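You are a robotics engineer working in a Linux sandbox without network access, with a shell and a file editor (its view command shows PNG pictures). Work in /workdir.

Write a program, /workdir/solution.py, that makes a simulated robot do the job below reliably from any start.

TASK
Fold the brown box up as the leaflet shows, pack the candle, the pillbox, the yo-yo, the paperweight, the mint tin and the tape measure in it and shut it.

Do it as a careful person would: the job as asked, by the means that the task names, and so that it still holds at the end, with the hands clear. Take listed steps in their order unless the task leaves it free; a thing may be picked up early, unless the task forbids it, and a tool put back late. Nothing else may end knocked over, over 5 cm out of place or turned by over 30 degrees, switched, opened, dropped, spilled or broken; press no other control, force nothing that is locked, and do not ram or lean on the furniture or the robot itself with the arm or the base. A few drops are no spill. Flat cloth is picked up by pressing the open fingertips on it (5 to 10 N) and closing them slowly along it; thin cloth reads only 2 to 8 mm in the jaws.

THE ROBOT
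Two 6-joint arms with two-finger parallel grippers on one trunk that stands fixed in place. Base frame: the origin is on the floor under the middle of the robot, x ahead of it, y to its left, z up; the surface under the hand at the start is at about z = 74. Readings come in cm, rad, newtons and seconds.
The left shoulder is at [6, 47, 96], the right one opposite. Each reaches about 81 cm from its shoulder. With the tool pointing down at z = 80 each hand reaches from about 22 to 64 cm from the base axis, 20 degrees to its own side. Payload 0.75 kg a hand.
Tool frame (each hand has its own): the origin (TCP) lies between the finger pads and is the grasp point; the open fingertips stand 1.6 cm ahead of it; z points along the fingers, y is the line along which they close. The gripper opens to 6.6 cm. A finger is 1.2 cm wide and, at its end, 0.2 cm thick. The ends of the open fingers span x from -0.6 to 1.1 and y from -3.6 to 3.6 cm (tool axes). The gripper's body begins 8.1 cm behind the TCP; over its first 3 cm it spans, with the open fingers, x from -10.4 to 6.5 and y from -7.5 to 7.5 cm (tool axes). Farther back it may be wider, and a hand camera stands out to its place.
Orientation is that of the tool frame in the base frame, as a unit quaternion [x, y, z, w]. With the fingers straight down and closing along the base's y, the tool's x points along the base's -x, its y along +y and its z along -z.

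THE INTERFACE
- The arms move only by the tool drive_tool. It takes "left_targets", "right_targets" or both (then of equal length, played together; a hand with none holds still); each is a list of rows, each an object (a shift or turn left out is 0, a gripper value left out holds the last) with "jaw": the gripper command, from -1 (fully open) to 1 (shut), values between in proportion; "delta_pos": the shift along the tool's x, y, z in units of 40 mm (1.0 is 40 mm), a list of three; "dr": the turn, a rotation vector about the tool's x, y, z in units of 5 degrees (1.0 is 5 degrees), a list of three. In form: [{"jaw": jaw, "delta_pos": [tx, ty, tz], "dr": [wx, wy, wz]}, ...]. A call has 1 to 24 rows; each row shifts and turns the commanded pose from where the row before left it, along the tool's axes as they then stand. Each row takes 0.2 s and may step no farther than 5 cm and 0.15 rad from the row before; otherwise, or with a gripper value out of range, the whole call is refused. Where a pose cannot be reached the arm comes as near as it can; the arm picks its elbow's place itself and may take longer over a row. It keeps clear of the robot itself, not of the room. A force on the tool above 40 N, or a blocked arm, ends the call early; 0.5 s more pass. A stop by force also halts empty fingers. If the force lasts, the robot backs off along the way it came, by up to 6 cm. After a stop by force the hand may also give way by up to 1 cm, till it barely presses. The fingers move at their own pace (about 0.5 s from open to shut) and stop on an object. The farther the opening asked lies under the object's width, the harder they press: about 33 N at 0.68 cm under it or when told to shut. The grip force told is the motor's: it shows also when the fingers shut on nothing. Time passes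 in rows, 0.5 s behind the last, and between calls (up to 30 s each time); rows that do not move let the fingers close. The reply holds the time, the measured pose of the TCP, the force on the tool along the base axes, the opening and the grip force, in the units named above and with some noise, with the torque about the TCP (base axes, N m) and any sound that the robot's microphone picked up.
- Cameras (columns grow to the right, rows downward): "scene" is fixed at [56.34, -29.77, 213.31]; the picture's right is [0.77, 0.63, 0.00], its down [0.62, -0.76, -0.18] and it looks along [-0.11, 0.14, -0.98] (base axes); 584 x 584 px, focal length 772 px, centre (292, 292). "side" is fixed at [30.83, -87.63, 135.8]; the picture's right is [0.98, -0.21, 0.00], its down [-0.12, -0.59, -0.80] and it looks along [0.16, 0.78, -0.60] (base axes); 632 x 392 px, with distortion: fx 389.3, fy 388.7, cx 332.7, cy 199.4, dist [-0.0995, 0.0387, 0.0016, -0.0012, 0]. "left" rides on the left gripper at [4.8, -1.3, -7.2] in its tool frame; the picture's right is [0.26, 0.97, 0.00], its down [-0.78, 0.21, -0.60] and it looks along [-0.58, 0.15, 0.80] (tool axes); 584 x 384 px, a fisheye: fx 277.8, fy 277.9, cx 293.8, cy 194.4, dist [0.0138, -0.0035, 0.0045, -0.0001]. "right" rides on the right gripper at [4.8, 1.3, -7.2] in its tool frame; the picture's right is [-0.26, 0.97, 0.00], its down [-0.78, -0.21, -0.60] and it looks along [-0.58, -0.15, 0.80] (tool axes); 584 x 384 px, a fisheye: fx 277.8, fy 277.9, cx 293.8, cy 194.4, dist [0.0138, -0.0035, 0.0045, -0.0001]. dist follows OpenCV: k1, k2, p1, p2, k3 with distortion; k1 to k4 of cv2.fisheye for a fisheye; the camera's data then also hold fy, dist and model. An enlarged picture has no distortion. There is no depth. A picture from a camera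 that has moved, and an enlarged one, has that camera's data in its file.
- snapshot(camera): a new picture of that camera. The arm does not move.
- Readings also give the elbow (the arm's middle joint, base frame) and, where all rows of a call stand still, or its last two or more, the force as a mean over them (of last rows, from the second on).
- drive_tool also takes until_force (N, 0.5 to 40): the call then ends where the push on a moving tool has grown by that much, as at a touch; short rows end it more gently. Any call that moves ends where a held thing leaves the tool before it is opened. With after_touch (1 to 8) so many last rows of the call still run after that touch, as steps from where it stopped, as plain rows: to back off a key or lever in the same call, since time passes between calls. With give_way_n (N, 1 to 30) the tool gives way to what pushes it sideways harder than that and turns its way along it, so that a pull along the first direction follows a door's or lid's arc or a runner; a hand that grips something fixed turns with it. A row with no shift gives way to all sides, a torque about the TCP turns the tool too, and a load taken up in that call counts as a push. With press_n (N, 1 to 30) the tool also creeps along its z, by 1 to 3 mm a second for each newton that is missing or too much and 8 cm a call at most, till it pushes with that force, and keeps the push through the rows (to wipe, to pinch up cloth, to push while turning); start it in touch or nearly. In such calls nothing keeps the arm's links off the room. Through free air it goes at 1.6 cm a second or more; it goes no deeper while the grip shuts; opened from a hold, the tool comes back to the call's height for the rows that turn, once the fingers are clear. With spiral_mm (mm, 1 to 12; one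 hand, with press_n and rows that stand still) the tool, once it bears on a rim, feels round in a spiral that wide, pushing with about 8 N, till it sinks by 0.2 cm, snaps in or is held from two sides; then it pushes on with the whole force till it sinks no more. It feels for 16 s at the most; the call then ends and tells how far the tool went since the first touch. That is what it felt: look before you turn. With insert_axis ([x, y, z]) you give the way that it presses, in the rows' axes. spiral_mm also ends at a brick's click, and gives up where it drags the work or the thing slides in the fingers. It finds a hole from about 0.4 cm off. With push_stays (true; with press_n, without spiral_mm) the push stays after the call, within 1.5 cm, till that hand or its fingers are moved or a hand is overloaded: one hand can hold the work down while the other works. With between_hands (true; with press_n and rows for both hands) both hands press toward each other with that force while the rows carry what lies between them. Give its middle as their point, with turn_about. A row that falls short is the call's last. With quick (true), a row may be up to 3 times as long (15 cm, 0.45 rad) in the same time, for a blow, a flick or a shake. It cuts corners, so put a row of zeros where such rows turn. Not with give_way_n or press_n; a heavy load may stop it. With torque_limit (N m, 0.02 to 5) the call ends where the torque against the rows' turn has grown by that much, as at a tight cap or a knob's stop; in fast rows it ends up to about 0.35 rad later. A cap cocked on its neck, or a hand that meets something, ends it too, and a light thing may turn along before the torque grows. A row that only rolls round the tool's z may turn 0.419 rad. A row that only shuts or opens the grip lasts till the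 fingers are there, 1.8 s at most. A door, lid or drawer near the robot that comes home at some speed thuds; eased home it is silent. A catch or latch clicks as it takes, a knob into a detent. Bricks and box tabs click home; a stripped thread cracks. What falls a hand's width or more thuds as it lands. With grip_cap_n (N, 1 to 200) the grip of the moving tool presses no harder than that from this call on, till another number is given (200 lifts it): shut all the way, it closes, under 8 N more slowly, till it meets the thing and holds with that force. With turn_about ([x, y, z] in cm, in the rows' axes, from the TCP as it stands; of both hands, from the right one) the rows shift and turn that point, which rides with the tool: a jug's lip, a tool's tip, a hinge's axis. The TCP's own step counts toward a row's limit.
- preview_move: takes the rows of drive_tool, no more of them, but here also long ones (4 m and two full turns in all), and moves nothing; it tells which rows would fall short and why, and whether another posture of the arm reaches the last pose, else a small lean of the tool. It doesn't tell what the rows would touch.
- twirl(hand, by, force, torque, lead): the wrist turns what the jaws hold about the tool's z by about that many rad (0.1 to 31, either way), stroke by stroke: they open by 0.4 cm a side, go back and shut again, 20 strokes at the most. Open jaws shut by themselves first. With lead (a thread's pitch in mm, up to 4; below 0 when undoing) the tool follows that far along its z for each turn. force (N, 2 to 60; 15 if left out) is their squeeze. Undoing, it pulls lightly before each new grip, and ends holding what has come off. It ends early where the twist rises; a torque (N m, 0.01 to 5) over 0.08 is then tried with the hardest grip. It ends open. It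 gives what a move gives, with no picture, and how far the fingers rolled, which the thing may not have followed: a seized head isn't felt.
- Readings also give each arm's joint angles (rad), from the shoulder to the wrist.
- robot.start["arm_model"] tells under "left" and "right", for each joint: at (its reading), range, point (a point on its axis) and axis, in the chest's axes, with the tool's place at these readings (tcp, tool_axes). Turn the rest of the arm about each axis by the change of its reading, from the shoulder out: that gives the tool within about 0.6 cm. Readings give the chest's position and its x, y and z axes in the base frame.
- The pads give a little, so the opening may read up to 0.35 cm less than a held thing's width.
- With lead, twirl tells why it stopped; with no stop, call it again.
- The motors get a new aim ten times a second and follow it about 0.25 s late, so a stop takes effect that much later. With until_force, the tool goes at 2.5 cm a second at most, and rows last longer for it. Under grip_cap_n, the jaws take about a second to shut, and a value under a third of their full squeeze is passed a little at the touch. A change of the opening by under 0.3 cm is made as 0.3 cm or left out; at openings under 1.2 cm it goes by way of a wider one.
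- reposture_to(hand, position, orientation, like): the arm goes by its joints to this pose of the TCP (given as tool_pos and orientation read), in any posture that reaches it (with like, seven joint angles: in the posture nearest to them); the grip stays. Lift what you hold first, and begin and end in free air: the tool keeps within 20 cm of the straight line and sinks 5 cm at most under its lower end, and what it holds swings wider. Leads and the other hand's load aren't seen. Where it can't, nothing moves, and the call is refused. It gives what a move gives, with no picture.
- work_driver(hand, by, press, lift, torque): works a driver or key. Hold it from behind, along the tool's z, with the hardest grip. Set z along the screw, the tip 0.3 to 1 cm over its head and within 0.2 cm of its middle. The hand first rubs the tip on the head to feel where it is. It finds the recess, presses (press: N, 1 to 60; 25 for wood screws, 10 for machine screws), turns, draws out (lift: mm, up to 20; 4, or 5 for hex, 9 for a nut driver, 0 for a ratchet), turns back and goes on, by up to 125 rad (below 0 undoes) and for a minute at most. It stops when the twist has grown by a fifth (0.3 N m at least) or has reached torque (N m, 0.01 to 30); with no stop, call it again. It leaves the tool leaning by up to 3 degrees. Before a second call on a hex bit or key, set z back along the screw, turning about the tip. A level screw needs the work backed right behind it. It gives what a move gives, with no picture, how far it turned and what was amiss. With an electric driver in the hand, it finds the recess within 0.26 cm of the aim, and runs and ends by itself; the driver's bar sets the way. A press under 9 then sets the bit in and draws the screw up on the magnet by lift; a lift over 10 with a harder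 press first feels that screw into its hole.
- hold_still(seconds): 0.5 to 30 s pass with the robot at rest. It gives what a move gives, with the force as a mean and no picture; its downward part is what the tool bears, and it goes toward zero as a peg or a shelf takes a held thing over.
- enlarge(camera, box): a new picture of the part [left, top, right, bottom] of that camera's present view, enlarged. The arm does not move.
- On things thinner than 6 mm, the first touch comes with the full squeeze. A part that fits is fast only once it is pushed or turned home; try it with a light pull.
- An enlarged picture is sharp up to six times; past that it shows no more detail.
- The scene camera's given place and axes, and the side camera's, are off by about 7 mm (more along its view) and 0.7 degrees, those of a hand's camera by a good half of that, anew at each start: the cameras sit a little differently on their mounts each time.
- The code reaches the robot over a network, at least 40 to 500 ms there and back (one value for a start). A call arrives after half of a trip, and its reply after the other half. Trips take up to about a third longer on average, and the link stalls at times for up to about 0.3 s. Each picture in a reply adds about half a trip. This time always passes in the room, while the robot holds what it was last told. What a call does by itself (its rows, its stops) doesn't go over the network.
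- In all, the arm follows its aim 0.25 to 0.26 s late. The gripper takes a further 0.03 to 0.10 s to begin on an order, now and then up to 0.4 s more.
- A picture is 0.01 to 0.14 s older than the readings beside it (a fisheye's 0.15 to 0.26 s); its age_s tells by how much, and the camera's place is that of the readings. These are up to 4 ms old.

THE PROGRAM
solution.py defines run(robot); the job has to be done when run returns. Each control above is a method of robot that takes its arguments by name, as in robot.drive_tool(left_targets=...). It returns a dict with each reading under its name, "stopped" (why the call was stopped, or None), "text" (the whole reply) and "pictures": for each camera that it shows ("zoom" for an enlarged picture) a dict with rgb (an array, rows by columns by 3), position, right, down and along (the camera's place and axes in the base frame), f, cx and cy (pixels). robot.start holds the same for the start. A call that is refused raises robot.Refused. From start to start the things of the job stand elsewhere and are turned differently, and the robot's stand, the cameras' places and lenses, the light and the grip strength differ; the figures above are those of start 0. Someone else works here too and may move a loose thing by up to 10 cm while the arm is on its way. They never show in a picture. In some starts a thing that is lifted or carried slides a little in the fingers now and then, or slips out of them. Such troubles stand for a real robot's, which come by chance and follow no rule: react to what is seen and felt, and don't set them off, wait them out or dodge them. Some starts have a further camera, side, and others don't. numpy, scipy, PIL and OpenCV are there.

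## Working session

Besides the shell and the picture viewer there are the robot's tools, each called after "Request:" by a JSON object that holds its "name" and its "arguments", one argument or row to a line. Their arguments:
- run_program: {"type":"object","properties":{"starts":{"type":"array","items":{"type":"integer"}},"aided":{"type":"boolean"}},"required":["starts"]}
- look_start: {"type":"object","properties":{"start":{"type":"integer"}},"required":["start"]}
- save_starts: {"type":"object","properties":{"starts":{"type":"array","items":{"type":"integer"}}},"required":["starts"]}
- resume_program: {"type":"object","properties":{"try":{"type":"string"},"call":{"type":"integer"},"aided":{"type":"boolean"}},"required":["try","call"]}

Start 0 reads:
time_s: 0.0
left_tool_pos: [39.38, 27.98, 105.01]
left_orientation: [0.0, 1.0, 0.004, -0.007]
left_ft_force: [0.4, -0.7, 0.3]
left_moment: [0.0, -0.01, 0.02]
left_width: 6.59
left_finger_force: 0.0
left_joint angles: [0.517, 0.094, 0.0, 1.489, 0.002, 1.576, 0.515]
left_elbow: [13.61, 42.7, 125.3]
right_tool_pos: [28.71, -2.78, 106.8]
right_orientation: [-0.002, 1.0, -0.007, -0.004]
right_ft_force: [1.1, -0.4, 1.0]
right_moment: [-0.04, 0.0, 0.0]
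right_width: 6.59
right_finger_force: 0.1
right_joint angles: [1.096, 0.579, 0.0, 0.689, 0.0, 1.89, 1.093]
right_elbow: [15.79, -27.99, 117.8]
chest position: [-0.01, 0.01, 95.99]
chest axes: [[1.0, 0.0, 0.0], [0.0, 1.0, 0.0], [0.0, 0.0, 1.0]]
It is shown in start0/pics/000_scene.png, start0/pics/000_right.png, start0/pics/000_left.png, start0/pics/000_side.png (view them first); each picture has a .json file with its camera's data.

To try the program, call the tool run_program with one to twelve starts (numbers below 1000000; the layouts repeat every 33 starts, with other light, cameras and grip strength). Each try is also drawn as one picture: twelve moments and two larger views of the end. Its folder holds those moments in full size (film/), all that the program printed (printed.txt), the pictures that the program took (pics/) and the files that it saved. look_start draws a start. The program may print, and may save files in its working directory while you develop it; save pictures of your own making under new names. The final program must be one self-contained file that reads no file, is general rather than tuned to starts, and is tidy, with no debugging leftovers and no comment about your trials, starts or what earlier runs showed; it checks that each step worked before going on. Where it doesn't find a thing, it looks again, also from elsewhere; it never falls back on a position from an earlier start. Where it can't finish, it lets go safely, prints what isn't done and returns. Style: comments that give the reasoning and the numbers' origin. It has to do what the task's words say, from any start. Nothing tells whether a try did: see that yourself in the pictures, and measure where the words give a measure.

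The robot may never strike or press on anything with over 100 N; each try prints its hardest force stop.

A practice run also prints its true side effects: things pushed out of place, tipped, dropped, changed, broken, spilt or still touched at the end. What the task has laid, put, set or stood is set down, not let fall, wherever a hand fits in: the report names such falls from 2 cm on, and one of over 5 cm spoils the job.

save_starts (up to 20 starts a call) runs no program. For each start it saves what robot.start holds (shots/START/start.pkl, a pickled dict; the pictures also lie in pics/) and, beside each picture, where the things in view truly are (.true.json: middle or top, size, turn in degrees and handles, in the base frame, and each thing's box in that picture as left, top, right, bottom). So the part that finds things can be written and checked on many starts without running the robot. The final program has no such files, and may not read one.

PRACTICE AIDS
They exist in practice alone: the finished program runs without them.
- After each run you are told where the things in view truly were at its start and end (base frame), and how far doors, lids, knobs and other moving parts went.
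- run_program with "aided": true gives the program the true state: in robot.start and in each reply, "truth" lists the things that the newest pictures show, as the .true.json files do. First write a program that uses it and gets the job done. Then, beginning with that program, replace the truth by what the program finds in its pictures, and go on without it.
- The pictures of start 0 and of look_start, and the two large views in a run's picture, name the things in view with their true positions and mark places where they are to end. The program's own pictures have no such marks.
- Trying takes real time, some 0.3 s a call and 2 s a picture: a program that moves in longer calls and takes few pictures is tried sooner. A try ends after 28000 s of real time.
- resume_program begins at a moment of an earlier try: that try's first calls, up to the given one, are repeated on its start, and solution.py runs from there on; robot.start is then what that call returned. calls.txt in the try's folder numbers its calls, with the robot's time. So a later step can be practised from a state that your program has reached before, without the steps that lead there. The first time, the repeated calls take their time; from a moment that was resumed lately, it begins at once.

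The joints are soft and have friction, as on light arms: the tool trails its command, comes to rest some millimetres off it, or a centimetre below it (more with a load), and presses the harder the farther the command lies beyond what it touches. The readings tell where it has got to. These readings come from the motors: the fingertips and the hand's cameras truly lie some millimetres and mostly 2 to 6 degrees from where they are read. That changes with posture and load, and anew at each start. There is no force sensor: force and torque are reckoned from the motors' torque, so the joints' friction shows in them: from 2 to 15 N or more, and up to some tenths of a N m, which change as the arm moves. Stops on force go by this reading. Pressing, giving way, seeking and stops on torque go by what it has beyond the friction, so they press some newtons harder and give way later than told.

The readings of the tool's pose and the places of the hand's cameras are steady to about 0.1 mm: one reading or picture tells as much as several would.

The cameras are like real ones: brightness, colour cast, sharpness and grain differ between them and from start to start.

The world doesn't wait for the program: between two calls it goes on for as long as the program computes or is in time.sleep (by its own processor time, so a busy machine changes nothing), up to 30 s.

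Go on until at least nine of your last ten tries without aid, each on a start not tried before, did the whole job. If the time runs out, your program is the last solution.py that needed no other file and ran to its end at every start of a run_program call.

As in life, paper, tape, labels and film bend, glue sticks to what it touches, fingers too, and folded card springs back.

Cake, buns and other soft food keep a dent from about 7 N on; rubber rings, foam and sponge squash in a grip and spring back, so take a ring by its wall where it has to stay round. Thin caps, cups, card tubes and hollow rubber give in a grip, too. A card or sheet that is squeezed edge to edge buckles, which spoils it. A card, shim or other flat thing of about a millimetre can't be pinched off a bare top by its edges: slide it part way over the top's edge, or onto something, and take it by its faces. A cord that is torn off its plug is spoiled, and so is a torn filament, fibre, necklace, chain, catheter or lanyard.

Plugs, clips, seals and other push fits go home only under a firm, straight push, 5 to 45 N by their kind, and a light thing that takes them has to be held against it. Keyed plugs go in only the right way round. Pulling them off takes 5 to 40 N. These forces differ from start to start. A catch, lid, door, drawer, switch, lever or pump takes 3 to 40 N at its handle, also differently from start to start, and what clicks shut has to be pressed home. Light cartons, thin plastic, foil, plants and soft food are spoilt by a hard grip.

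```bash
cd /workdir; ls -laR . | head -100; nproc; free -g; python3 -c "import sys; print(sys.version)"; pip list 2>/dev/null | head -80
```

```text
.:
total 16
drwxr-xr-x  4 agent agent 4096 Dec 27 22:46 .
drwxr-xr-x 22 root  root  4096 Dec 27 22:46 ..
drwxr-xr-x  2 agent agent 4096 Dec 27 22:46 pics
drwxr-xr-x  3 agent agent 4096 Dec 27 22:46 start0

./pics:
total 8
drwxr-xr-x 2 agent agent 4096 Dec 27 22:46 .
drwxr-xr-x 4 agent agent 4096 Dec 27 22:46 ..

./start0:
total 12
drwxr-xr-x 3 agent agent 4096 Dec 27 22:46 .
drwxr-xr-x 4 agent agent 4096 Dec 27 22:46 ..
drwxr-xr-x 2 agent agent 4096 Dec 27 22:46 pics

./start0/pics:
total 1520
drwxr-xr-x 2 agent agent   4096 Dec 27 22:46 .
drwxr-xr-x 3 agent agent   4096 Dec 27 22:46 ..
-rw-r--r-- 1 agent agent    272 Jan  1  1970 000_left.json
-rw-r--r-- 1 agent agent 338803 Jan  1  1970 000_left.png
-rw-r--r-- 1 agent agent    274 Jan  1  1970 000_right.json
-rw-r--r-- 1 agent agent 298004 Jan  1  1970 000_right.png
-rw-r--r-- 1 agent agent    195 Jan  1  1970 000_scene.json
-rw-r--r-- 1 agent agent 567505 Jan  1  1970 000_scene.png
-rw-r--r-- 1 agent agent    275 Jan  1  1970 000_side.json
-rw-r--r-- 1 agent agent 323500 Jan  1  1970 000_side.png
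2
               total        used        free      shared  buff/cache   available
Mem:               3           0           3           0           0           3
Swap:              0           0           0
3.13.15 (main, Aug  5 2026, 12:25:43) [GCC 15.3.0]
```

View /workdir/start0/pics/000_scene.png

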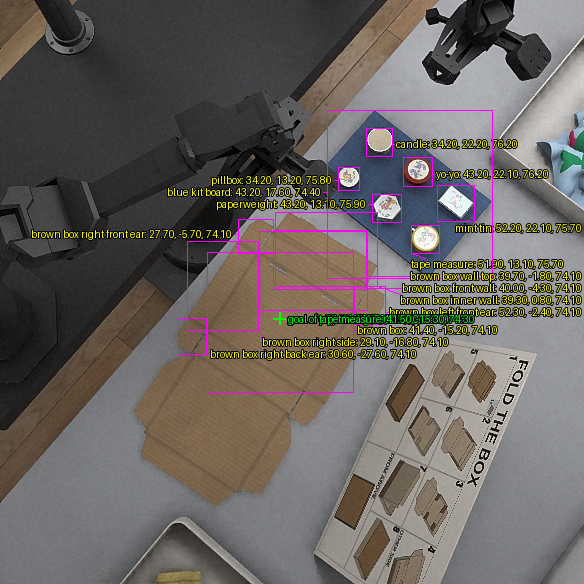

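View /workdir/start0/pics/000_right.png

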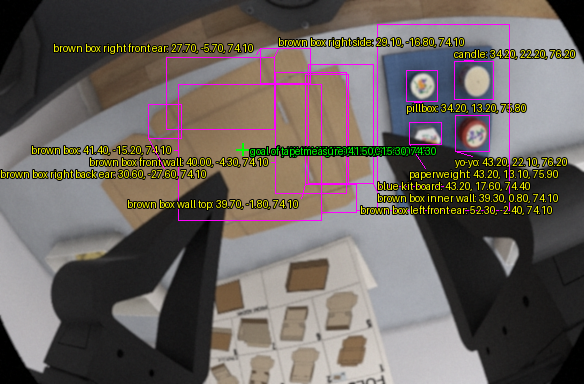

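View /workdir/start0/pics/000_left.png

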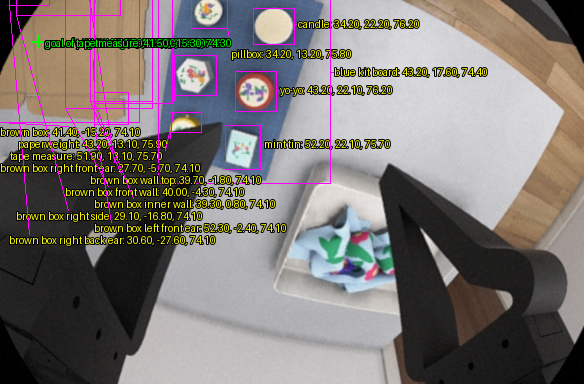

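View /workdir/start0/pics/000_side.png

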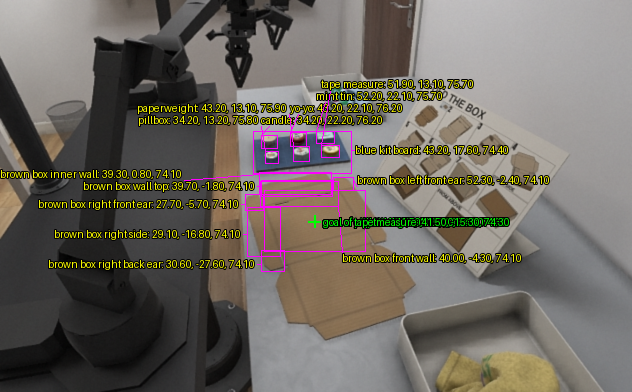

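Request:
{"name": "save_starts", "arguments": {
  "starts": [0,1,2,3,4,5,6,7,8,9,10,11,12,13,14,15,16,17,18,19]
}}

```text
shots/0: start.pkl, pics/000_scene.true.json, pics/000_right.true.json, pics/000_left.true.json, pics/000_side.true.json
shots/1: start.pkl, pics/000_scene.true.json, pics/000_right.true.json, pics/000_left.true.json, pics/000_side.true.json
shots/2: start.pkl, pics/000_scene.true.json, pics/000_right.true.json, pics/000_left.true.json, pics/000_side.true.json
shots/3: start.pkl, pics/000_scene.true.json, pics/000_right.true.json, pics/000_left.true.json, pics/000_side.true.json
shots/4: start.pkl, pics/000_scene.true.json, pics/000_right.true.json, pics/000_left.true.json, pics/000_side.true.json
shots/5: start.pkl, pics/000_scene.true.json, pics/000_right.true.json, pics/000_left.true.json, pics/000_side.true.json
shots/6: start.pkl, pics/000_scene.true.json, pics/000_right.true.json, pics/000_left.true.json, pics/000_side.true.json
shots/7: start.pkl, pics/000_scene.true.json, pics/000_right.true.json, pics/000_left.true.json, pics/000_side.true.json
shots/8: start.pkl, pics/000_scene.true.json, pics/000_right.true.json, pics/000_left.true.json, pics/000_side.true.json
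shots/9: start.pkl, pics/000_scene.true.json, pics/000_right.true.json, pics/000_left.true.json, pics/000_side.true.json
shots/10: start.pkl, pics/000_scene.true.json, pics/000_right.true.json, pics/000_left.true.json, pics/000_side.true.json
shots/11: start.pkl, pics/000_scene.true.json, pics/000_right.true.json, pics/000_left.true.json, pics/000_side.true.json
shots/12: start.pkl, pics/000_scene.true.json, pics/000_right.true.json, pics/000_left.true.json, pics/000_side.true.json
shots/13: start.pkl, pics/000_scene.true.json, pics/000_right.true.json, pics/000_left.true.json, pics/000_side.true.json
shots/14: start.pkl, pics/000_scene.true.json, pics/000_right.true.json, pics/000_left.true.json, pics/000_side.true.json
shots/15: start.pkl, pics/000_scene.true.json, pics/000_right.true.json, pics/000_left.true.json, pics/000_side.true.json
shots/16: start.pkl, pics/000_scene.true.json, pics/000_right.true.json, pics/000_left.true.json, pics/000_side.true.json
shots/17: start.pkl, pics/000_scene.true.json, pics/000_right.true.json, pics/000_left.true.json, pics/000_side.true.json
shots/18: start.pkl, pics/000_scene.true.json, pics/000_right.true.json, pics/000_left.true.json, pics/000_side.true.json
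shots/19: start.pkl, pics/000_scene.true.json, pics/000_right.true.json, pics/000_left.true.json, pics/000_side.true.json
```

```bash
cd /workdir; cat start0/pics/*.json; python3 -c "
import numpy, scipy, cv2, PIL
print(numpy.__version__, scipy.__version__, cv2.__version__, PIL.__version__)
"; python3 -c "import matplotlib" ; python3 -c "import mujoco"; which gcc g++
```

```text
{"position": [34.64, 26.52, 112.28], "right": [-0.2556, 0.9668, 0.0098], "down": [0.7833, 0.2012, 0.5881], "along": [0.5666, 0.158, -0.8087], "f": 277.8, "cx": 293.8, "cy": 194.4, "fy": 277.9, "dist": [0.0138, -0.0035, 0.0045, -0.0001], "model": "fisheye", "age_s": 0.169}{"position": [24.03, -1.41, 114.02], "right": [0.2526, 0.9675, -0.0154], "down": [0.7799, -0.1942, 0.595], "along": [0.5726, -0.1624, -0.8035], "f": 277.8, "cx": 293.8, "cy": 194.4, "fy": 277.9, "dist": [0.0138, -0.0035, 0.0045, -0.0001], "model": "fisheye", "age_s": 0.226}{"position": [56.34, -29.77, 213.31], "right": [0.774, 0.6332, 0.0], "down": [0.6228, -0.7612, -0.1808], "along": [-0.1145, 0.1399, -0.9835], "f": 771.7, "cx": 292.0, "cy": 292.0, "age_s": 0.051}{"position": [30.83, -87.63, 135.8], "right": [0.9786, -0.2059, 0.0], "down": [-0.1233, -0.5863, -0.8007], "along": [0.1648, 0.7835, -0.5991], "f": 389.3, "cx": 332.7, "cy": 199.4, "fy": 388.7, "dist": [-0.0995, 0.0387, 0.0016, -0.0012, 0], "model": "radial", "age_s": 0.024}2.3.5 1.16.1 4.12.0 12.3.0Traceback (most recent call last):
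  File "<string>", line 1, in <module>
    import matplotlib
ModuleNotFoundError: No module named 'matplotlib'
which: no gcc in (/usr/local/sbin:/usr/local/bin:/usr/sbin:/usr/bin:/sbin:/bin)
which: no g++ in (/usr/local/sbin:/usr/local/bin:/usr/sbin:/usr/bin:/sbin:/bin)
```

```bash
cd /workdir; ls shots/0 shots/0/pics; cat shots/0/pics/000_scene.true.json; echo; python3 -c "
import pickle
s=pickle.load(open('shots/0/start.pkl','rb'))
for k,v in s.items():
    if k=='pictures':
        for c,p in v.items(): print(c,{a:(b.shape if hasattr(b,'shape') and b.ndim>1 else b) for a,b in p.items()})
    else: print(k,':',v)
"
```

```text
shots/0:
pics
start.pkl

shots/0/pics:
000_left.json
000_left.png
000_left.true.json
000_right.json
000_right.png
000_right.true.json
000_scene.json
000_scene.png
000_scene.true.json
000_side.json
000_side.png
000_side.true.json
{"time_s": 0.0, "things": [{"name": "brown box", "centre": [41.4, -15.2, 74.1], "size": [20.3, 17.3, 0.3], "yaw": -172.0, "tilt": 0, "foot_top_z": [74.0, 74.3], "box": [207, 252, 353, 392]}, {"name": "candle", "centre": [34.2, 22.2, 76.2], "size": [4.6, 4.6, 2.6], "yaw": -90.0, "tilt": 0, "foot_top_z": [74.9, 77.5], "box": [366, 128, 392, 156]}, {"name": "brown box inside", "top": [41.5, -15.3, 74.3], "size": [17.6, 13.6], "yaw": -172.0}, {"name": "pillbox", "centre": [34.2, 13.2, 75.8], "size": [3.9, 3.9, 1.8], "yaw": -90.0, "tilt": 0, "foot_top_z": [74.9, 76.7], "box": [338, 167, 359, 190]}, {"name": "yo-yo", "centre": [43.2, 22.1, 76.2], "size": [5.0, 5.0, 2.6], "yaw": -90.0, "tilt": 0, "foot_top_z": [74.9, 77.5], "box": [403, 157, 432, 186]}, {"name": "paperweight", "centre": [43.2, 13.1, 75.9], "size": [5.2, 4.5, 2.0], "yaw": -90.0, "tilt": 0, "foot_top_z": [74.9, 76.9], "box": [372, 194, 401, 222]}, {"name": "mint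 tin", "centre": [52.2, 22.1, 75.7], "size": [4.2, 5.6, 1.7], "yaw": -90.0, "tilt": 0, "foot_top_z": [74.9, 76.6], "box": [437, 185, 474, 221]}, {"name": "tape measure", "centre": [51.9, 13.1, 75.7], "size": [5.0, 5.5, 1.7], "yaw": -90.0, "tilt": 0, "foot_top_z": [74.9, 76.6], "box": [411, 225, 439, 253]}, {"name": "blue kit board", "centre": [43.2, 17.6, 74.4], "size": [19.0, 28.0, 0.9], "yaw": -90.0, "tilt": 0, "foot_top_z": [74.0, 74.9], "box": [327, 110, 492, 278]}, {"name": "brown box right front ear", "centre": [27.7, -5.7, 74.1], "handles": [[27.8, -3.5, 74.1]], "moves": "turns", "axis": [0.99, 0.13, 0.0], "pivot": [28.0, -8.6, 74.1], "now": -0.0, "shut_open": [90.0, 0.0], "box": [238, 219, 273, 253]}, {"name": "brown box wall top", "centre": [39.7, -1.8, 74.1], "moves": "turns", "axis": [0.99, 0.13, 0.0], "pivot": [39.7, -2.1, 74.1], "now": -0.0, "shut_open": [90.0, 0.0], "box": [273, 230, 366, 289]}, {"name": "brown box front wall", "centre": [40.0, -4.3, 74.1], "moves": "turns", "axis": [0.99, 0.13, 0.0], "pivot": [40.3, -6.6, 74.1], "now": -0.0, "shut_open": [90.0, 0.0], "box": [259, 231, 367, 310]}, {"name": "brown box inner wall", "centre": [39.3, 0.8, 74.1], "handles": [[39.1, 2.2, 74.1]], "moves": "turns", "axis": [0.99, 0.13, 0.0], "pivot": [39.6, -1.4, 74.1], "now": 0.0, "shut_open": [90.0, 0.0], "box": [275, 212, 377, 286]}, {"name": "brown box right side", "centre": [29.1, -16.8, 74.1], "moves": "turns", "axis": [-0.13, 0.99, 0.0], "pivot": [31.4, -16.5, 74.1], "now": 0.0, "shut_open": [90.0, 0.0], "box": [187, 241, 258, 330]}, {"name": "brown box left front ear", "centre": [52.3, -2.4, 74.1], "handles": [[51.0, -0.4, 74.1]], "moves": "turns", "axis": [0.99, 0.13, 0.0], "pivot": [52.7, -5.3, 74.1], "now": -0.0, "shut_open": [90.0, 0.0], "box": [354, 286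, 385, 324]}, {"name": "brown box right back ear", "centre": [30.6, -27.6, 74.1], "handles": [[31.3, -29.4, 74.1]], "moves": "turns", "axis": [-0.99, -0.13, 0.0], "pivot": [30.2, -25.1, 74.1], "now": 0.0, "shut_open": [90.0, 0.0], "box": [177, 318, 206, 354]}]}
stopped : None
text : time_s: 0.0
left_tool_pos: [39.38, 27.98, 105.01]
left_orientation: [0.0, 1.0, 0.004, -0.007]
left_ft_force: [0.4, -0.7, 0.3]
left_moment: [0.0, -0.01, 0.02]
left_width: 6.59
left_finger_force: 0.0
left_joint angles: [0.517, 0.094, 0.0, 1.489, 0.002, 1.576, 0.515]
left_elbow: [13.61, 42.7, 125.3]
right_tool_pos: [28.71, -2.78, 106.8]
right_orientation: [-0.002, 1.0, -0.007, -0.004]
right_ft_force: [1.1, -0.4, 1.0]
right_moment: [-0.04, 0.0, 0.0]
right_width: 6.59
right_finger_force: 0.1
right_joint angles: [1.096, 0.579, 0.0, 0.689, 0.0, 1.89, 1.093]
right_elbow: [15.79, -27.99, 117.8]
chest position: [-0.01, 0.01, 95.99]
chest axes: [[1.0, 0.0, 0.0], [0.0, 1.0, 0.0], [0.0, 0.0, 1.0]]
time_s : 0.0
left_tool_pos : [39.38, 27.98, 105.01]
left_orientation : [0.0, 1.0, 0.004, -0.007]
left_ft_force : [0.4, -0.7, 0.3]
left_moment : [0.0, -0.01, 0.02]
left_width : 6.59
left_finger_force : 0.0
left_joint angles : [0.517, 0.094, 0.0, 1.489, 0.002, 1.576, 0.515]
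left_elbow : [13.61, 42.7, 125.3]
right_tool_pos : [28.71, -2.78, 106.8]
right_orientation : [-0.002, 1.0, -0.007, -0.004]
right_ft_force : [1.1, -0.4, 1.0]
right_moment : [-0.04, 0.0, 0.0]
right_width : 6.59
right_finger_force : 0.1
right_joint angles : [1.096, 0.579, 0.0, 0.689, 0.0, 1.89, 1.093]
right_elbow : [15.79, -27.99, 117.8]
chest position : [-0.01, 0.01, 95.99]
chest axes : [[1.0, 0.0, 0.0], [0.0, 1.0, 0.0], [0.0, 0.0, 1.0]]
scene {'position': array([ 56.34, -29.77, 213.31]), 'right': array([0.774 , 0.6332, 0.    ]), 'down': array([ 0.6228, -0.7612, -0.1808]), 'along': array([-0.1145,  0.1399, -0.9835]), 'f': 771.7, 'cx': 292.0, 'cy': 292.0, 'age_s': 0.051, 'rgb': (584, 584, 3)}
right {'position': array([ 24.03,  -1.41, 114.02]), 'right': array([ 0.2526,  0.9675, -0.0154]), 'down': array([ 0.7799, -0.1942,  0.595 ]), 'along': array([ 0.5726, -0.1624, -0.8035]), 'f': 277.8, 'cx': 293.8, 'cy': 194.4, 'fy': 277.9, 'dist': array([ 0.0138, -0.0035,  0.0045, -0.0001]), 'model': 'fisheye', 'age_s': 0.226, 'rgb': (384, 584, 3)}
left {'position': array([ 34.64,  26.52, 112.28]), 'right': array([-0.2556,  0.9668,  0.0098]), 'down': array([0.7833, 0.2012, 0.5881]), 'along': array([ 0.5666,  0.158 , -0.8087]), 'f': 277.8, 'cx': 293.8, 'cy': 194.4, 'fy': 277.9, 'dist': array([ 0.0138, -0.0035,  0.0045, -0.0001]), 'model': 'fisheye', 'age_s': 0.169, 'rgb': (384, 584, 3)}
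side {'position': array([ 30.83, -87.63, 135.8 ]), 'right': array([ 0.9786, -0.2059,  0.    ]), 'down': array([-0.1233, -0.5863, -0.8007]), 'along': array([ 0.1648,  0.7835, -0.5991]), 'f': 389.3, 'cx': 332.7, 'cy': 199.4, 'fy': 388.7, 'dist': array([-0.0995,  0.0387,  0.0016, -0.0012,  0.    ]), 'model': 'radial', 'age_s': 0.024, 'rgb': (392, 632, 3)}
arm_model : {'left': {'at': [0.51697, 0.09372, 0.0, 1.48842, 0.00175, 1.57568, 0.5154], 'range': [[-3.05433, 3.05433], [-1.81514, 1.22173], [0.0, 0.0], [0.03491, 3.10669], [-3.05433, 3.05433], [-1.8326, 2.19911], [-3.05433, 3.05433]], 'point': [[6.0, 47.0, -4.8], [6.0, 47.0, 0.0], [6.0, 47.0, 0.0], [13.59, 42.68, 29.31], [30.98, 32.8, 29.08], [39.67, 27.85, 28.97], [39.52, 27.92, 18.5]], 'axis': [[0.0, 0.0, -1.0], [0.4943, 0.8693, 0.0], [0.0, 0.0, 0.0], [0.4943, 0.8693, 0.0], [-0.8693, 0.4942, 0.0113], [0.4943, 0.8693, -0.0017], [0.0149, -0.0065, 0.9999]], 'slides': [False, False, False, False, False, False, False], 'tcp': [39.38, 27.98, 9.0], 'tool_axes': [[-0.9999, 0.0008, 0.0141], [0.0009, 1.0, 0.0065], [-0.0141, 0.0065, -0.9999]]}, 'right': {'at': [1.09607, 0.5791, 0.0, 0.68923, 0.00052, 1.88967, 1.09223], 'range': [[-3.05433, 3.05433], [-1.81514, 1.22173], [0.0, 0.0], [0.03491, 3.10669], [-3.05433, 3.05433], [-1.8326, 2.19911], [-3.05433, 3.05433]], 'point': [[6.0, -47.0, -4.8], [6.0, -47.0, 0.0], [6.0, -47.0, 0.0], [15.78, -27.96, 21.85], [24.51, -10.98, 27.8], [28.87, -2.49, 30.78], [28.79, -2.64, 20.31]], 'axis': [[0.0, 0.0, 1.0], [-0.8894, 0.457, 0.0], [0.0, 0.0, 0.0], [-0.8894, 0.457, 0.0], [0.4363, 0.8491, 0.2978], [-0.8895, 0.4569, 0.0005], [-0.008, -0.0145, -0.9999]], 'slides': [False, False, False, False, False, False, False], 'tcp': [28.72, -2.78, 10.81], 'tool_axes': [[-1.0, -0.0032, 0.0073], [-0.0033, 0.9999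, -0.0145], [-0.0072, -0.0145, -0.9999]]}}
```

```bash
cd /workdir; mkdir -p w; cat > w/mont.py <<'E'
import sys, cv2, numpy as np
def mont(files, out, cols, scale=1.0, labels=None):
    ims=[cv2.imread(f) if isinstance(f,str) else f for f in files]
    ims=[i if i is not None else np.zeros((10,10,3),np.uint8) for i in ims]
    ims=[cv2.resize(i,None,fx=scale,fy=scale,interpolation=cv2.INTER_AREA if scale<1 else cv2.INTER_CUBIC) for i in ims]
    h=max(i.shape[0] for i in ims); w=max(i.shape[1] for i in ims)
    rows=(len(ims)+cols-1)//cols
    M=np.zeros((rows*h,cols*w,3),np.uint8)
    for k,i in enumerate(ims):
        r,c=divmod(k,cols); M[r*h:r*h+i.shape[0],c*w:c*w+i.shape[1]]=i
        if labels: cv2.putText(M,str(labels[k]),(c*w+4,r*h+16),0,0.55,(0,255,255),2)
    cv2.imwrite(out,M)
if __name__=='__main__':
    fs=sys.argv[4:]
    mont(fs,sys.argv[1],int(sys.argv[2]),float(sys.argv[3]),[f.split('/')[-1][:-4] for f in fs])
E
python3 -c "
import sys; sys.path.insert(0,'w')
from mont import mont
mont([f'shots/{i}/pics/000_scene.png' for i in range(12)],'w/m.png',4,0.8,list(range(12)))
"
python3 - <<'E'
import json,pickle,os
for i in range(20):
    t={}
    for c in ['scene','left','right','side']:
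        f=f'/workdir/shots/{i}/pics/000_{c}.true.json'
        if os.path.exists(f):
            for x in json.load(open(f))['things']: t[x['name']]=x
    s=pickle.load(open(f'/workdir/shots/{i}/start.pkl','rb'))
    b=t['brown box']; k=[v for n,v in t.items() if 'board' in n][0]
    print(i,b['centre'],b['size'],b['yaw'],t['brown box inside']['size'],'|',k['name'],k['centre'],k['size'],k['yaw'],'|',s['left_tool_pos'],s['right_tool_pos'],s['chest position'], list(s['pictures']))
E
```

```text
0 [41.4, -15.2, 74.1] [20.3, 17.3, 0.3] -172.0 [17.6, 13.6] | blue kit board [43.2, 17.6, 74.4] [19.0, 28.0, 0.9] -90.0 | [39.38, 27.98, 105.01] [28.71, -2.78, 106.8] [-0.01, 0.01, 95.99] ['scene', 'right', 'left', 'side']
1 [44.0, -12.8, 74.1] [20.3, 17.3, 0.3] 177.0 [17.6, 13.6] | blue kit board [42.9, 20.4, 74.4] [19.0, 28.0, 0.9] 95.0 | [35.77, 21.65, 105.75] [28.21, -5.76, 102.85] [0.01, 0.0, 96.01] ['scene', 'right', 'left', 'side']Traceback (most recent call last):
  File "<stdin>", line 9, in <module>
IndexError: list index out of range
```

View /workdir/w/m.png

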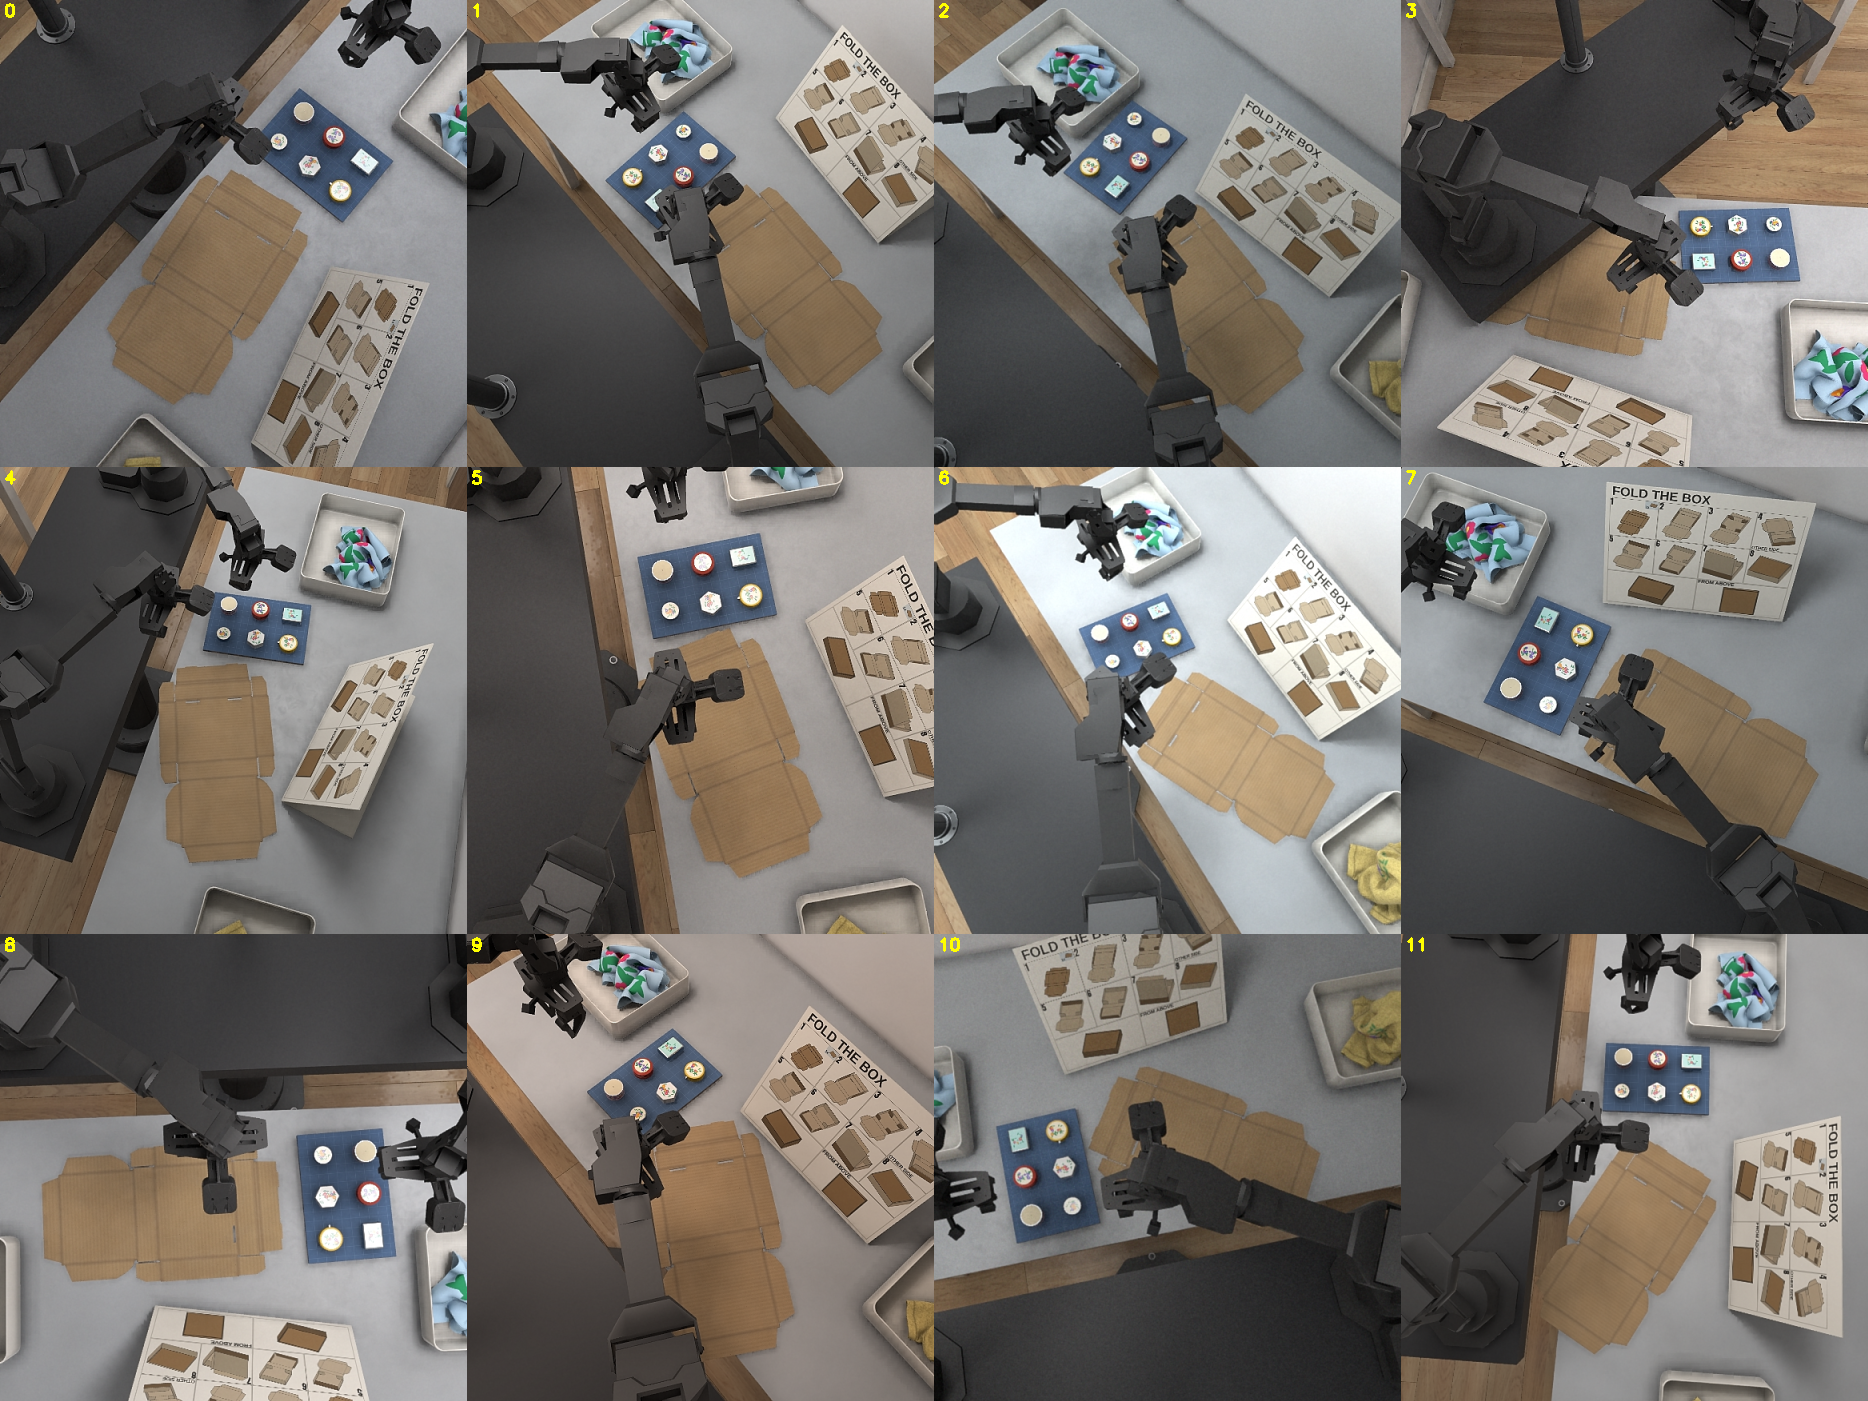

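```bash
cd /workdir; python3 - <<'E'
import json,pickle,os
names=set()
for i in range(20):
    t={}
    for c in ['scene','left','right','side']:
        f=f'/workdir/shots/{i}/pics/000_{c}.true.json'
        if os.path.exists(f):
            for x in json.load(open(f))['things']: t[x['name']]=x
    names|=set(t)
    s=pickle.load(open(f'/workdir/shots/{i}/start.pkl','rb'))
    b=t.get('brown box',{}); k=t.get('blue kit board',{})
    print(i,b.get('centre'),b.get('size'),b.get('yaw'),'|',k.get('centre'),k.get('yaw'),'|',s['left_tool_pos'],s['right_tool_pos'], list(s['pictures'])[3:], s['pictures']['scene']['position'],s['pictures']['scene']['f'])
    print('     ',[(n,t[n]['centre'],t[n]['size'],t[n]['yaw']) for n in ['candle','mint tin','tape measure'] if n in t])
print(names)
E
cat > solution.py <<'E'
import numpy as np
def run(robot):
    for x in robot.start['truth']: print(x)
    r=robot.enlarge(camera='scene', box=[310,340,560,584])
    r=robot.enlarge(camera='scene', box=[120,200,430,510])
    r=robot.enlarge(camera='side', box=[380,70,580,290])
    print(r['text'])
    print(r['pictures'].keys())
E
```

```text
0 [41.4, -15.2, 74.1] [20.3, 17.3, 0.3] -172.0 | [43.2, 17.6, 74.4] -90.0 | [39.38, 27.98, 105.01] [28.71, -2.78, 106.8] ['side'] [ 56.34 -29.77 213.31] 771.7
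      [('candle', [34.2, 22.2, 76.2], [4.6, 4.6, 2.6], -90.0), ('mint tin', [52.2, 22.1, 75.7], [4.2, 5.6, 1.7], -90.0), ('tape measure', [51.9, 13.1, 75.7], [5.0, 5.5, 1.7], -90.0)]
1 [44.0, -12.8, 74.1] [20.3, 17.3, 0.3] 177.0 | [42.9, 20.4, 74.4] 95.0 | [35.77, 21.65, 105.75] [28.21, -5.76, 102.85] ['side'] [  4.2  -35.8  210.73] 743.2
      [('candle', [52.3, 16.7, 76.2], [4.6, 4.6, 2.6], 95.0), ('mint tin', [34.3, 15.1, 75.7], [4.2, 5.6, 1.7], 95.0), ('tape measure', [33.8, 24.1, 75.7], [5.0, 5.5, 1.7], 95.0)]
2 [44.5, -8.4, 74.1] [20.3, 17.3, 0.3] 170.0 | None None | [34.44, 23.67, 104.3] [34.52, -6.97, 100.82] ['side'] [ 11.02 -32.23 206.96] 713.8
      [('candle', [66.8, 22.5, 76.2], [4.6, 4.6, 2.6], 96.0), ('mint tin', [48.9, 20.6, 75.7], [4.2, 5.6, 1.7], 96.0), ('tape measure', [48.2, 29.5, 75.7], [5.0, 5.5, 1.7], 96.0)]
3 [27.2, -34.8, 74.1] [20.3, 17.3, 0.3] 127.0 | None None | [28.51, 4.63, 105.67] [37.28, -28.63, 98.61] ['side'] [ 55.54 -45.94 183.42] 580.8
      [('candle', [52.2, 1.9, 76.2], [4.6, 4.6, 2.6], 140.0), ('mint tin', [40.6, -11.8, 75.7], [4.2, 5.6, 1.7], 140.0), ('tape measure', [33.8, -5.9, 75.7], [5.0, 5.5, 1.7], 140.0)]
4 [40.2, -18.7, 74.1] [20.3, 17.3, 0.3] -160.0 | [43.4, 13.2, 74.4] -84.0 | [38.83, 15.06, 94.57] [27.46, -8.85, 106.33] ['side'] [ 58.21 -61.87 208.71] 680.0
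      [('candle', [33.9, 16.7, 76.2], [4.6, 4.6, 2.6], -84.0), ('mint tin', [51.8, 18.6, 75.7], [4.2, 5.6, 1.7], -84.0), ('tape measure', [52.6, 9.6, 75.7], [5.0, 5.5, 1.7], -84.0)]
5 [40.5, -11.8, 74.1] [20.3, 17.3, 0.3] -169.0 | [43.1, 18.1, 74.4] -89.0 | [37.64, 26.79, 104.97] [33.6, -10.41, 103.12] ['side'] [ 37.08 -20.52 212.04] 782.5
      [('candle', [34.0, 22.4, 76.2], [4.6, 4.6, 2.6], -89.0), ('mint tin', [52.0, 22.8, 75.7], [4.2, 5.6, 1.7], -89.0), ('tape measure', [51.9, 13.8, 75.7], [5.0, 5.5, 1.7], -89.0)]
6 [44.5, -16.4, 74.1] [20.3, 17.3, 0.3] -157.0 | [43.6, 19.0, 74.4] -98.0 | [41.97, 28.36, 98.73] [27.5, -8.76, 106.84] ['side'] [ 24.23 -27.54 183.15] 520.6
      [('candle', [35.3, 24.8, 76.2], [4.6, 4.6, 2.6], -98.0), ('mint tin', [53.2, 22.2, 75.7], [4.2, 5.6, 1.7], -98.0), ('tape measure', [51.6, 13.3, 75.7], [5.0, 5.5, 1.7], -98.0)]
7 [39.7, -10.1, 74.1] [20.3, 17.3, 0.3] 170.0 | [43.8, 21.0, 74.4] -92.0 | [44.47, 38.84, 100.68] [28.63, -3.2, 105.82] ['side'] [ 10.5  -12.77 214.27] 798.9
      [('candle', [35.0, 25.9, 76.2], [4.6, 4.6, 2.6], -92.0), ('mint tin', [53.0, 25.1, 75.7], [4.2, 5.6, 1.7], -92.0), ('tape measure', [52.3, 16.1, 75.7], [5.0, 5.5, 1.7], -92.0)]
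8 [46.0, -13.5, 74.1] [20.3, 17.3, 0.3] -179.0 | [44.0, 19.2, 74.4] -88.0 | [40.11, 24.62, 98.42] [34.49, -7.39, 101.92] ['side'] [ 47.14  -5.73 183.45] 622.3
      [('candle', [34.8, 23.3, 76.2], [4.6, 4.6, 2.6], -88.0), ('mint tin', [52.8, 24.1, 75.7], [4.2, 5.6, 1.7], -88.0), ('tape measure', [52.9, 15.1, 75.7], [5.0, 5.5, 1.7], -88.0)]
9 [41.6, -8.2, 74.1] [20.3, 17.3, 0.3] 150.0 | None None | [37.79, 30.67, 101.56] [28.71, -0.73, 94.54] ['side'] [ 21.   -28.32 172.65] 563.4
      [('candle', [41.6, 26.7, 76.2], [4.6, 4.6, 2.6], -88.0), ('mint tin', [59.6, 27.3, 75.7], [4.2, 5.6, 1.7], -88.0), ('tape measure', [59.7, 18.3, 75.7], [5.0, 5.5, 1.7], -88.0)]
10 [45.9, -13.0, 74.1] [20.3, 17.3, 0.3] 148.0 | [43.1, 17.7, 74.4] -88.0 | [33.41, 25.09, 102.57] [28.17, -6.16, 107.13] ['side'] [ 17.89  -4.83 175.63] 560.3
      [('candle', [33.9, 21.8, 76.2], [4.6, 4.6, 2.6], -88.0), ('mint tin', [51.9, 22.6, 75.7], [4.2, 5.6, 1.7], -88.0), ('tape measure', [52.1, 13.6, 75.7], [5.0, 5.5, 1.7], -88.0)]
11 [42.8, -26.4, 74.1] [20.3, 17.3, 0.3] 151.0 | [44.2, 11.0, 74.4] -88.0 | [37.57, 18.05, 100.67] [31.55, -15.94, 104.47] ['side'] [ 40.68 -31.92 180.65] 528.4
      [('candle', [35.1, 15.2, 76.2], [4.6, 4.6, 2.6], -88.0), ('mint tin', [53.0, 15.8, 75.7], [4.2, 5.6, 1.7], -88.0), ('tape measure', [53.1, 6.8, 75.7], [5.0, 5.5, 1.7], -88.0)]
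12 [41.3, -26.9, 74.1] [20.3, 17.3, 0.3] -163.0 | [52.7, 9.7, 74.4] -81.0 | [39.49, 13.25, 96.67] [43.54, -26.41, 97.13] ['side'] [ 36.79 -48.44 213.96] 775.0
      [('candle', [43.1, 12.7, 76.2], [4.6, 4.6, 2.6], -81.0), ('mint tin', [60.8, 15.6, 75.7], [4.2, 5.6, 1.7], -81.0), ('tape measure', [62.1, 6.7, 75.7], [5.0, 5.5, 1.7], -81.0)]
13 [31.6, -13.0, 74.1] [20.3, 17.3, 0.3] 179.0 | None None | [37.23, 36.94, 104.33] [34.41, -7.36, 97.93] ['side'] [  1.05   5.1  175.01] 511.1
      [('candle', [31.6, 25.2, 76.2], [4.6, 4.6, 2.6], -98.0), ('mint tin', [49.4, 22.8, 75.7], [4.2, 5.6, 1.7], -98.0), ('tape measure', [48.0, 13.9, 75.7], [5.0, 5.5, 1.7], -98.0)]
14 [46.0, -7.6, 74.1] [20.3, 17.3, 0.3] 178.0 | [44.5, 24.5, 74.4] -90.0 | [37.02, 26.55, 103.38] [34.51, -7.17, 102.29] ['side'] [  8.84 -11.35 173.56] 513.5
      [('candle', [35.5, 29.0, 76.2], [4.6, 4.6, 2.6], -90.0), ('mint tin', [53.5, 29.0, 75.7], [4.2, 5.6, 1.7], -90.0), ('tape measure', [53.2, 20.0, 75.7], [5.0, 5.5, 1.7], -90.0)]
15 [47.0, -21.6, 74.1] [20.3, 17.3, 0.3] -176.0 | [42.0, 18.0, 74.4] -176.0 | [40.31, 19.01, 98.37] [33.67, -10.28, 97.52] ['side'] [ 24.66 -16.68 184.54] 461.2
      [('candle', [45.8, 27.4, 76.2], [4.6, 4.6, 2.6], -176.0), ('mint tin', [47.2, 9.4, 75.7], [4.2, 5.6, 1.7], -176.0), ('tape measure', [38.2, 9.0, 75.7], [5.0, 5.5, 1.7], -176.0)]
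16 [41.4, -8.8, 74.1] [20.3, 17.3, 0.3] 164.0 | None None | [36.82, 33.08, 103.37] [35.15, -2.88, 98.55] ['side'] [ 1.9920e+01 -1.1000e-01  1.7563e+02] 546.6
      [('candle', [57.8, 14.8, 76.2], [4.6, 4.6, 2.6], 83.0), ('mint tin', [40.0, 17.1, 75.7], [4.2, 5.6, 1.7], 83.0), ('tape measure', [41.4, 26.0, 75.7], [5.0, 5.5, 1.7], 83.0)]
17 [44.5, -6.4, 74.1] [20.3, 17.3, 0.3] 171.0 | [36.1, 31.8, 74.4] 176.0 | [36.7, 44.59, 99.43] [28.32, 5.31, 94.33] ['side'] [ 21.53  20.76 185.01] 488.4
      [('candle', [41.1, 40.5, 76.2], [4.6, 4.6, 2.6], 176.0), ('mint tin', [40.0, 22.5, 75.7], [4.2, 5.6, 1.7], 176.0), ('tape measure', [31.0, 23.3, 75.7], [5.0, 5.5, 1.7], 176.0)]
18 [47.3, -24.5, 74.1] [20.3, 17.3, 0.3] -165.0 | [48.6, 9.0, 74.4] -88.0 | [33.42, 11.47, 102.5] [32.95, -12.58, 99.42] ['side'] [ 28.79  -7.27 184.84] 579.2
      [('candle', [39.4, 13.2, 76.2], [4.6, 4.6, 2.6], -88.0), ('mint tin', [57.4, 13.8, 75.7], [4.2, 5.6, 1.7], -88.0), ('tape measure', [57.5, 4.8, 75.7], [5.0, 5.5, 1.7], -88.0)]
19 [43.5, -23.3, 74.1] [20.3, 17.3, 0.3] -172.0 | [40.9, 16.1, 74.4] 172.0 | [35.14, 22.6, 102.8] [32.55, -13.63, 102.8] ['side'] [ 30.53 -31.33 180.27] 485.0
      [('candle', [46.6, 24.4, 76.2], [4.6, 4.6, 2.6], 172.0), ('mint tin', [44.2, 6.6, 75.7], [4.2, 5.6, 1.7], 172.0), ('tape measure', [35.3, 8.0, 75.7], [5.0, 5.5, 1.7], 172.0)]
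{'brown box right back ear', 'brown box left front ear', 'tape measure', 'paperweight', 'towel basket', 'mint tin', 'brown box right lid wing', 'brown box right front ear', 'brown box inner wall', 'blue kit board', 'candle', 'brown box inside', 'brown box left side', 'brown box left back ear', 'pillbox', 'brown box front wall', 'brown box right side', 'yo-yo', 'brown box wall top', 'dishtowel', 'brown box', 'brown box back wall'}
```

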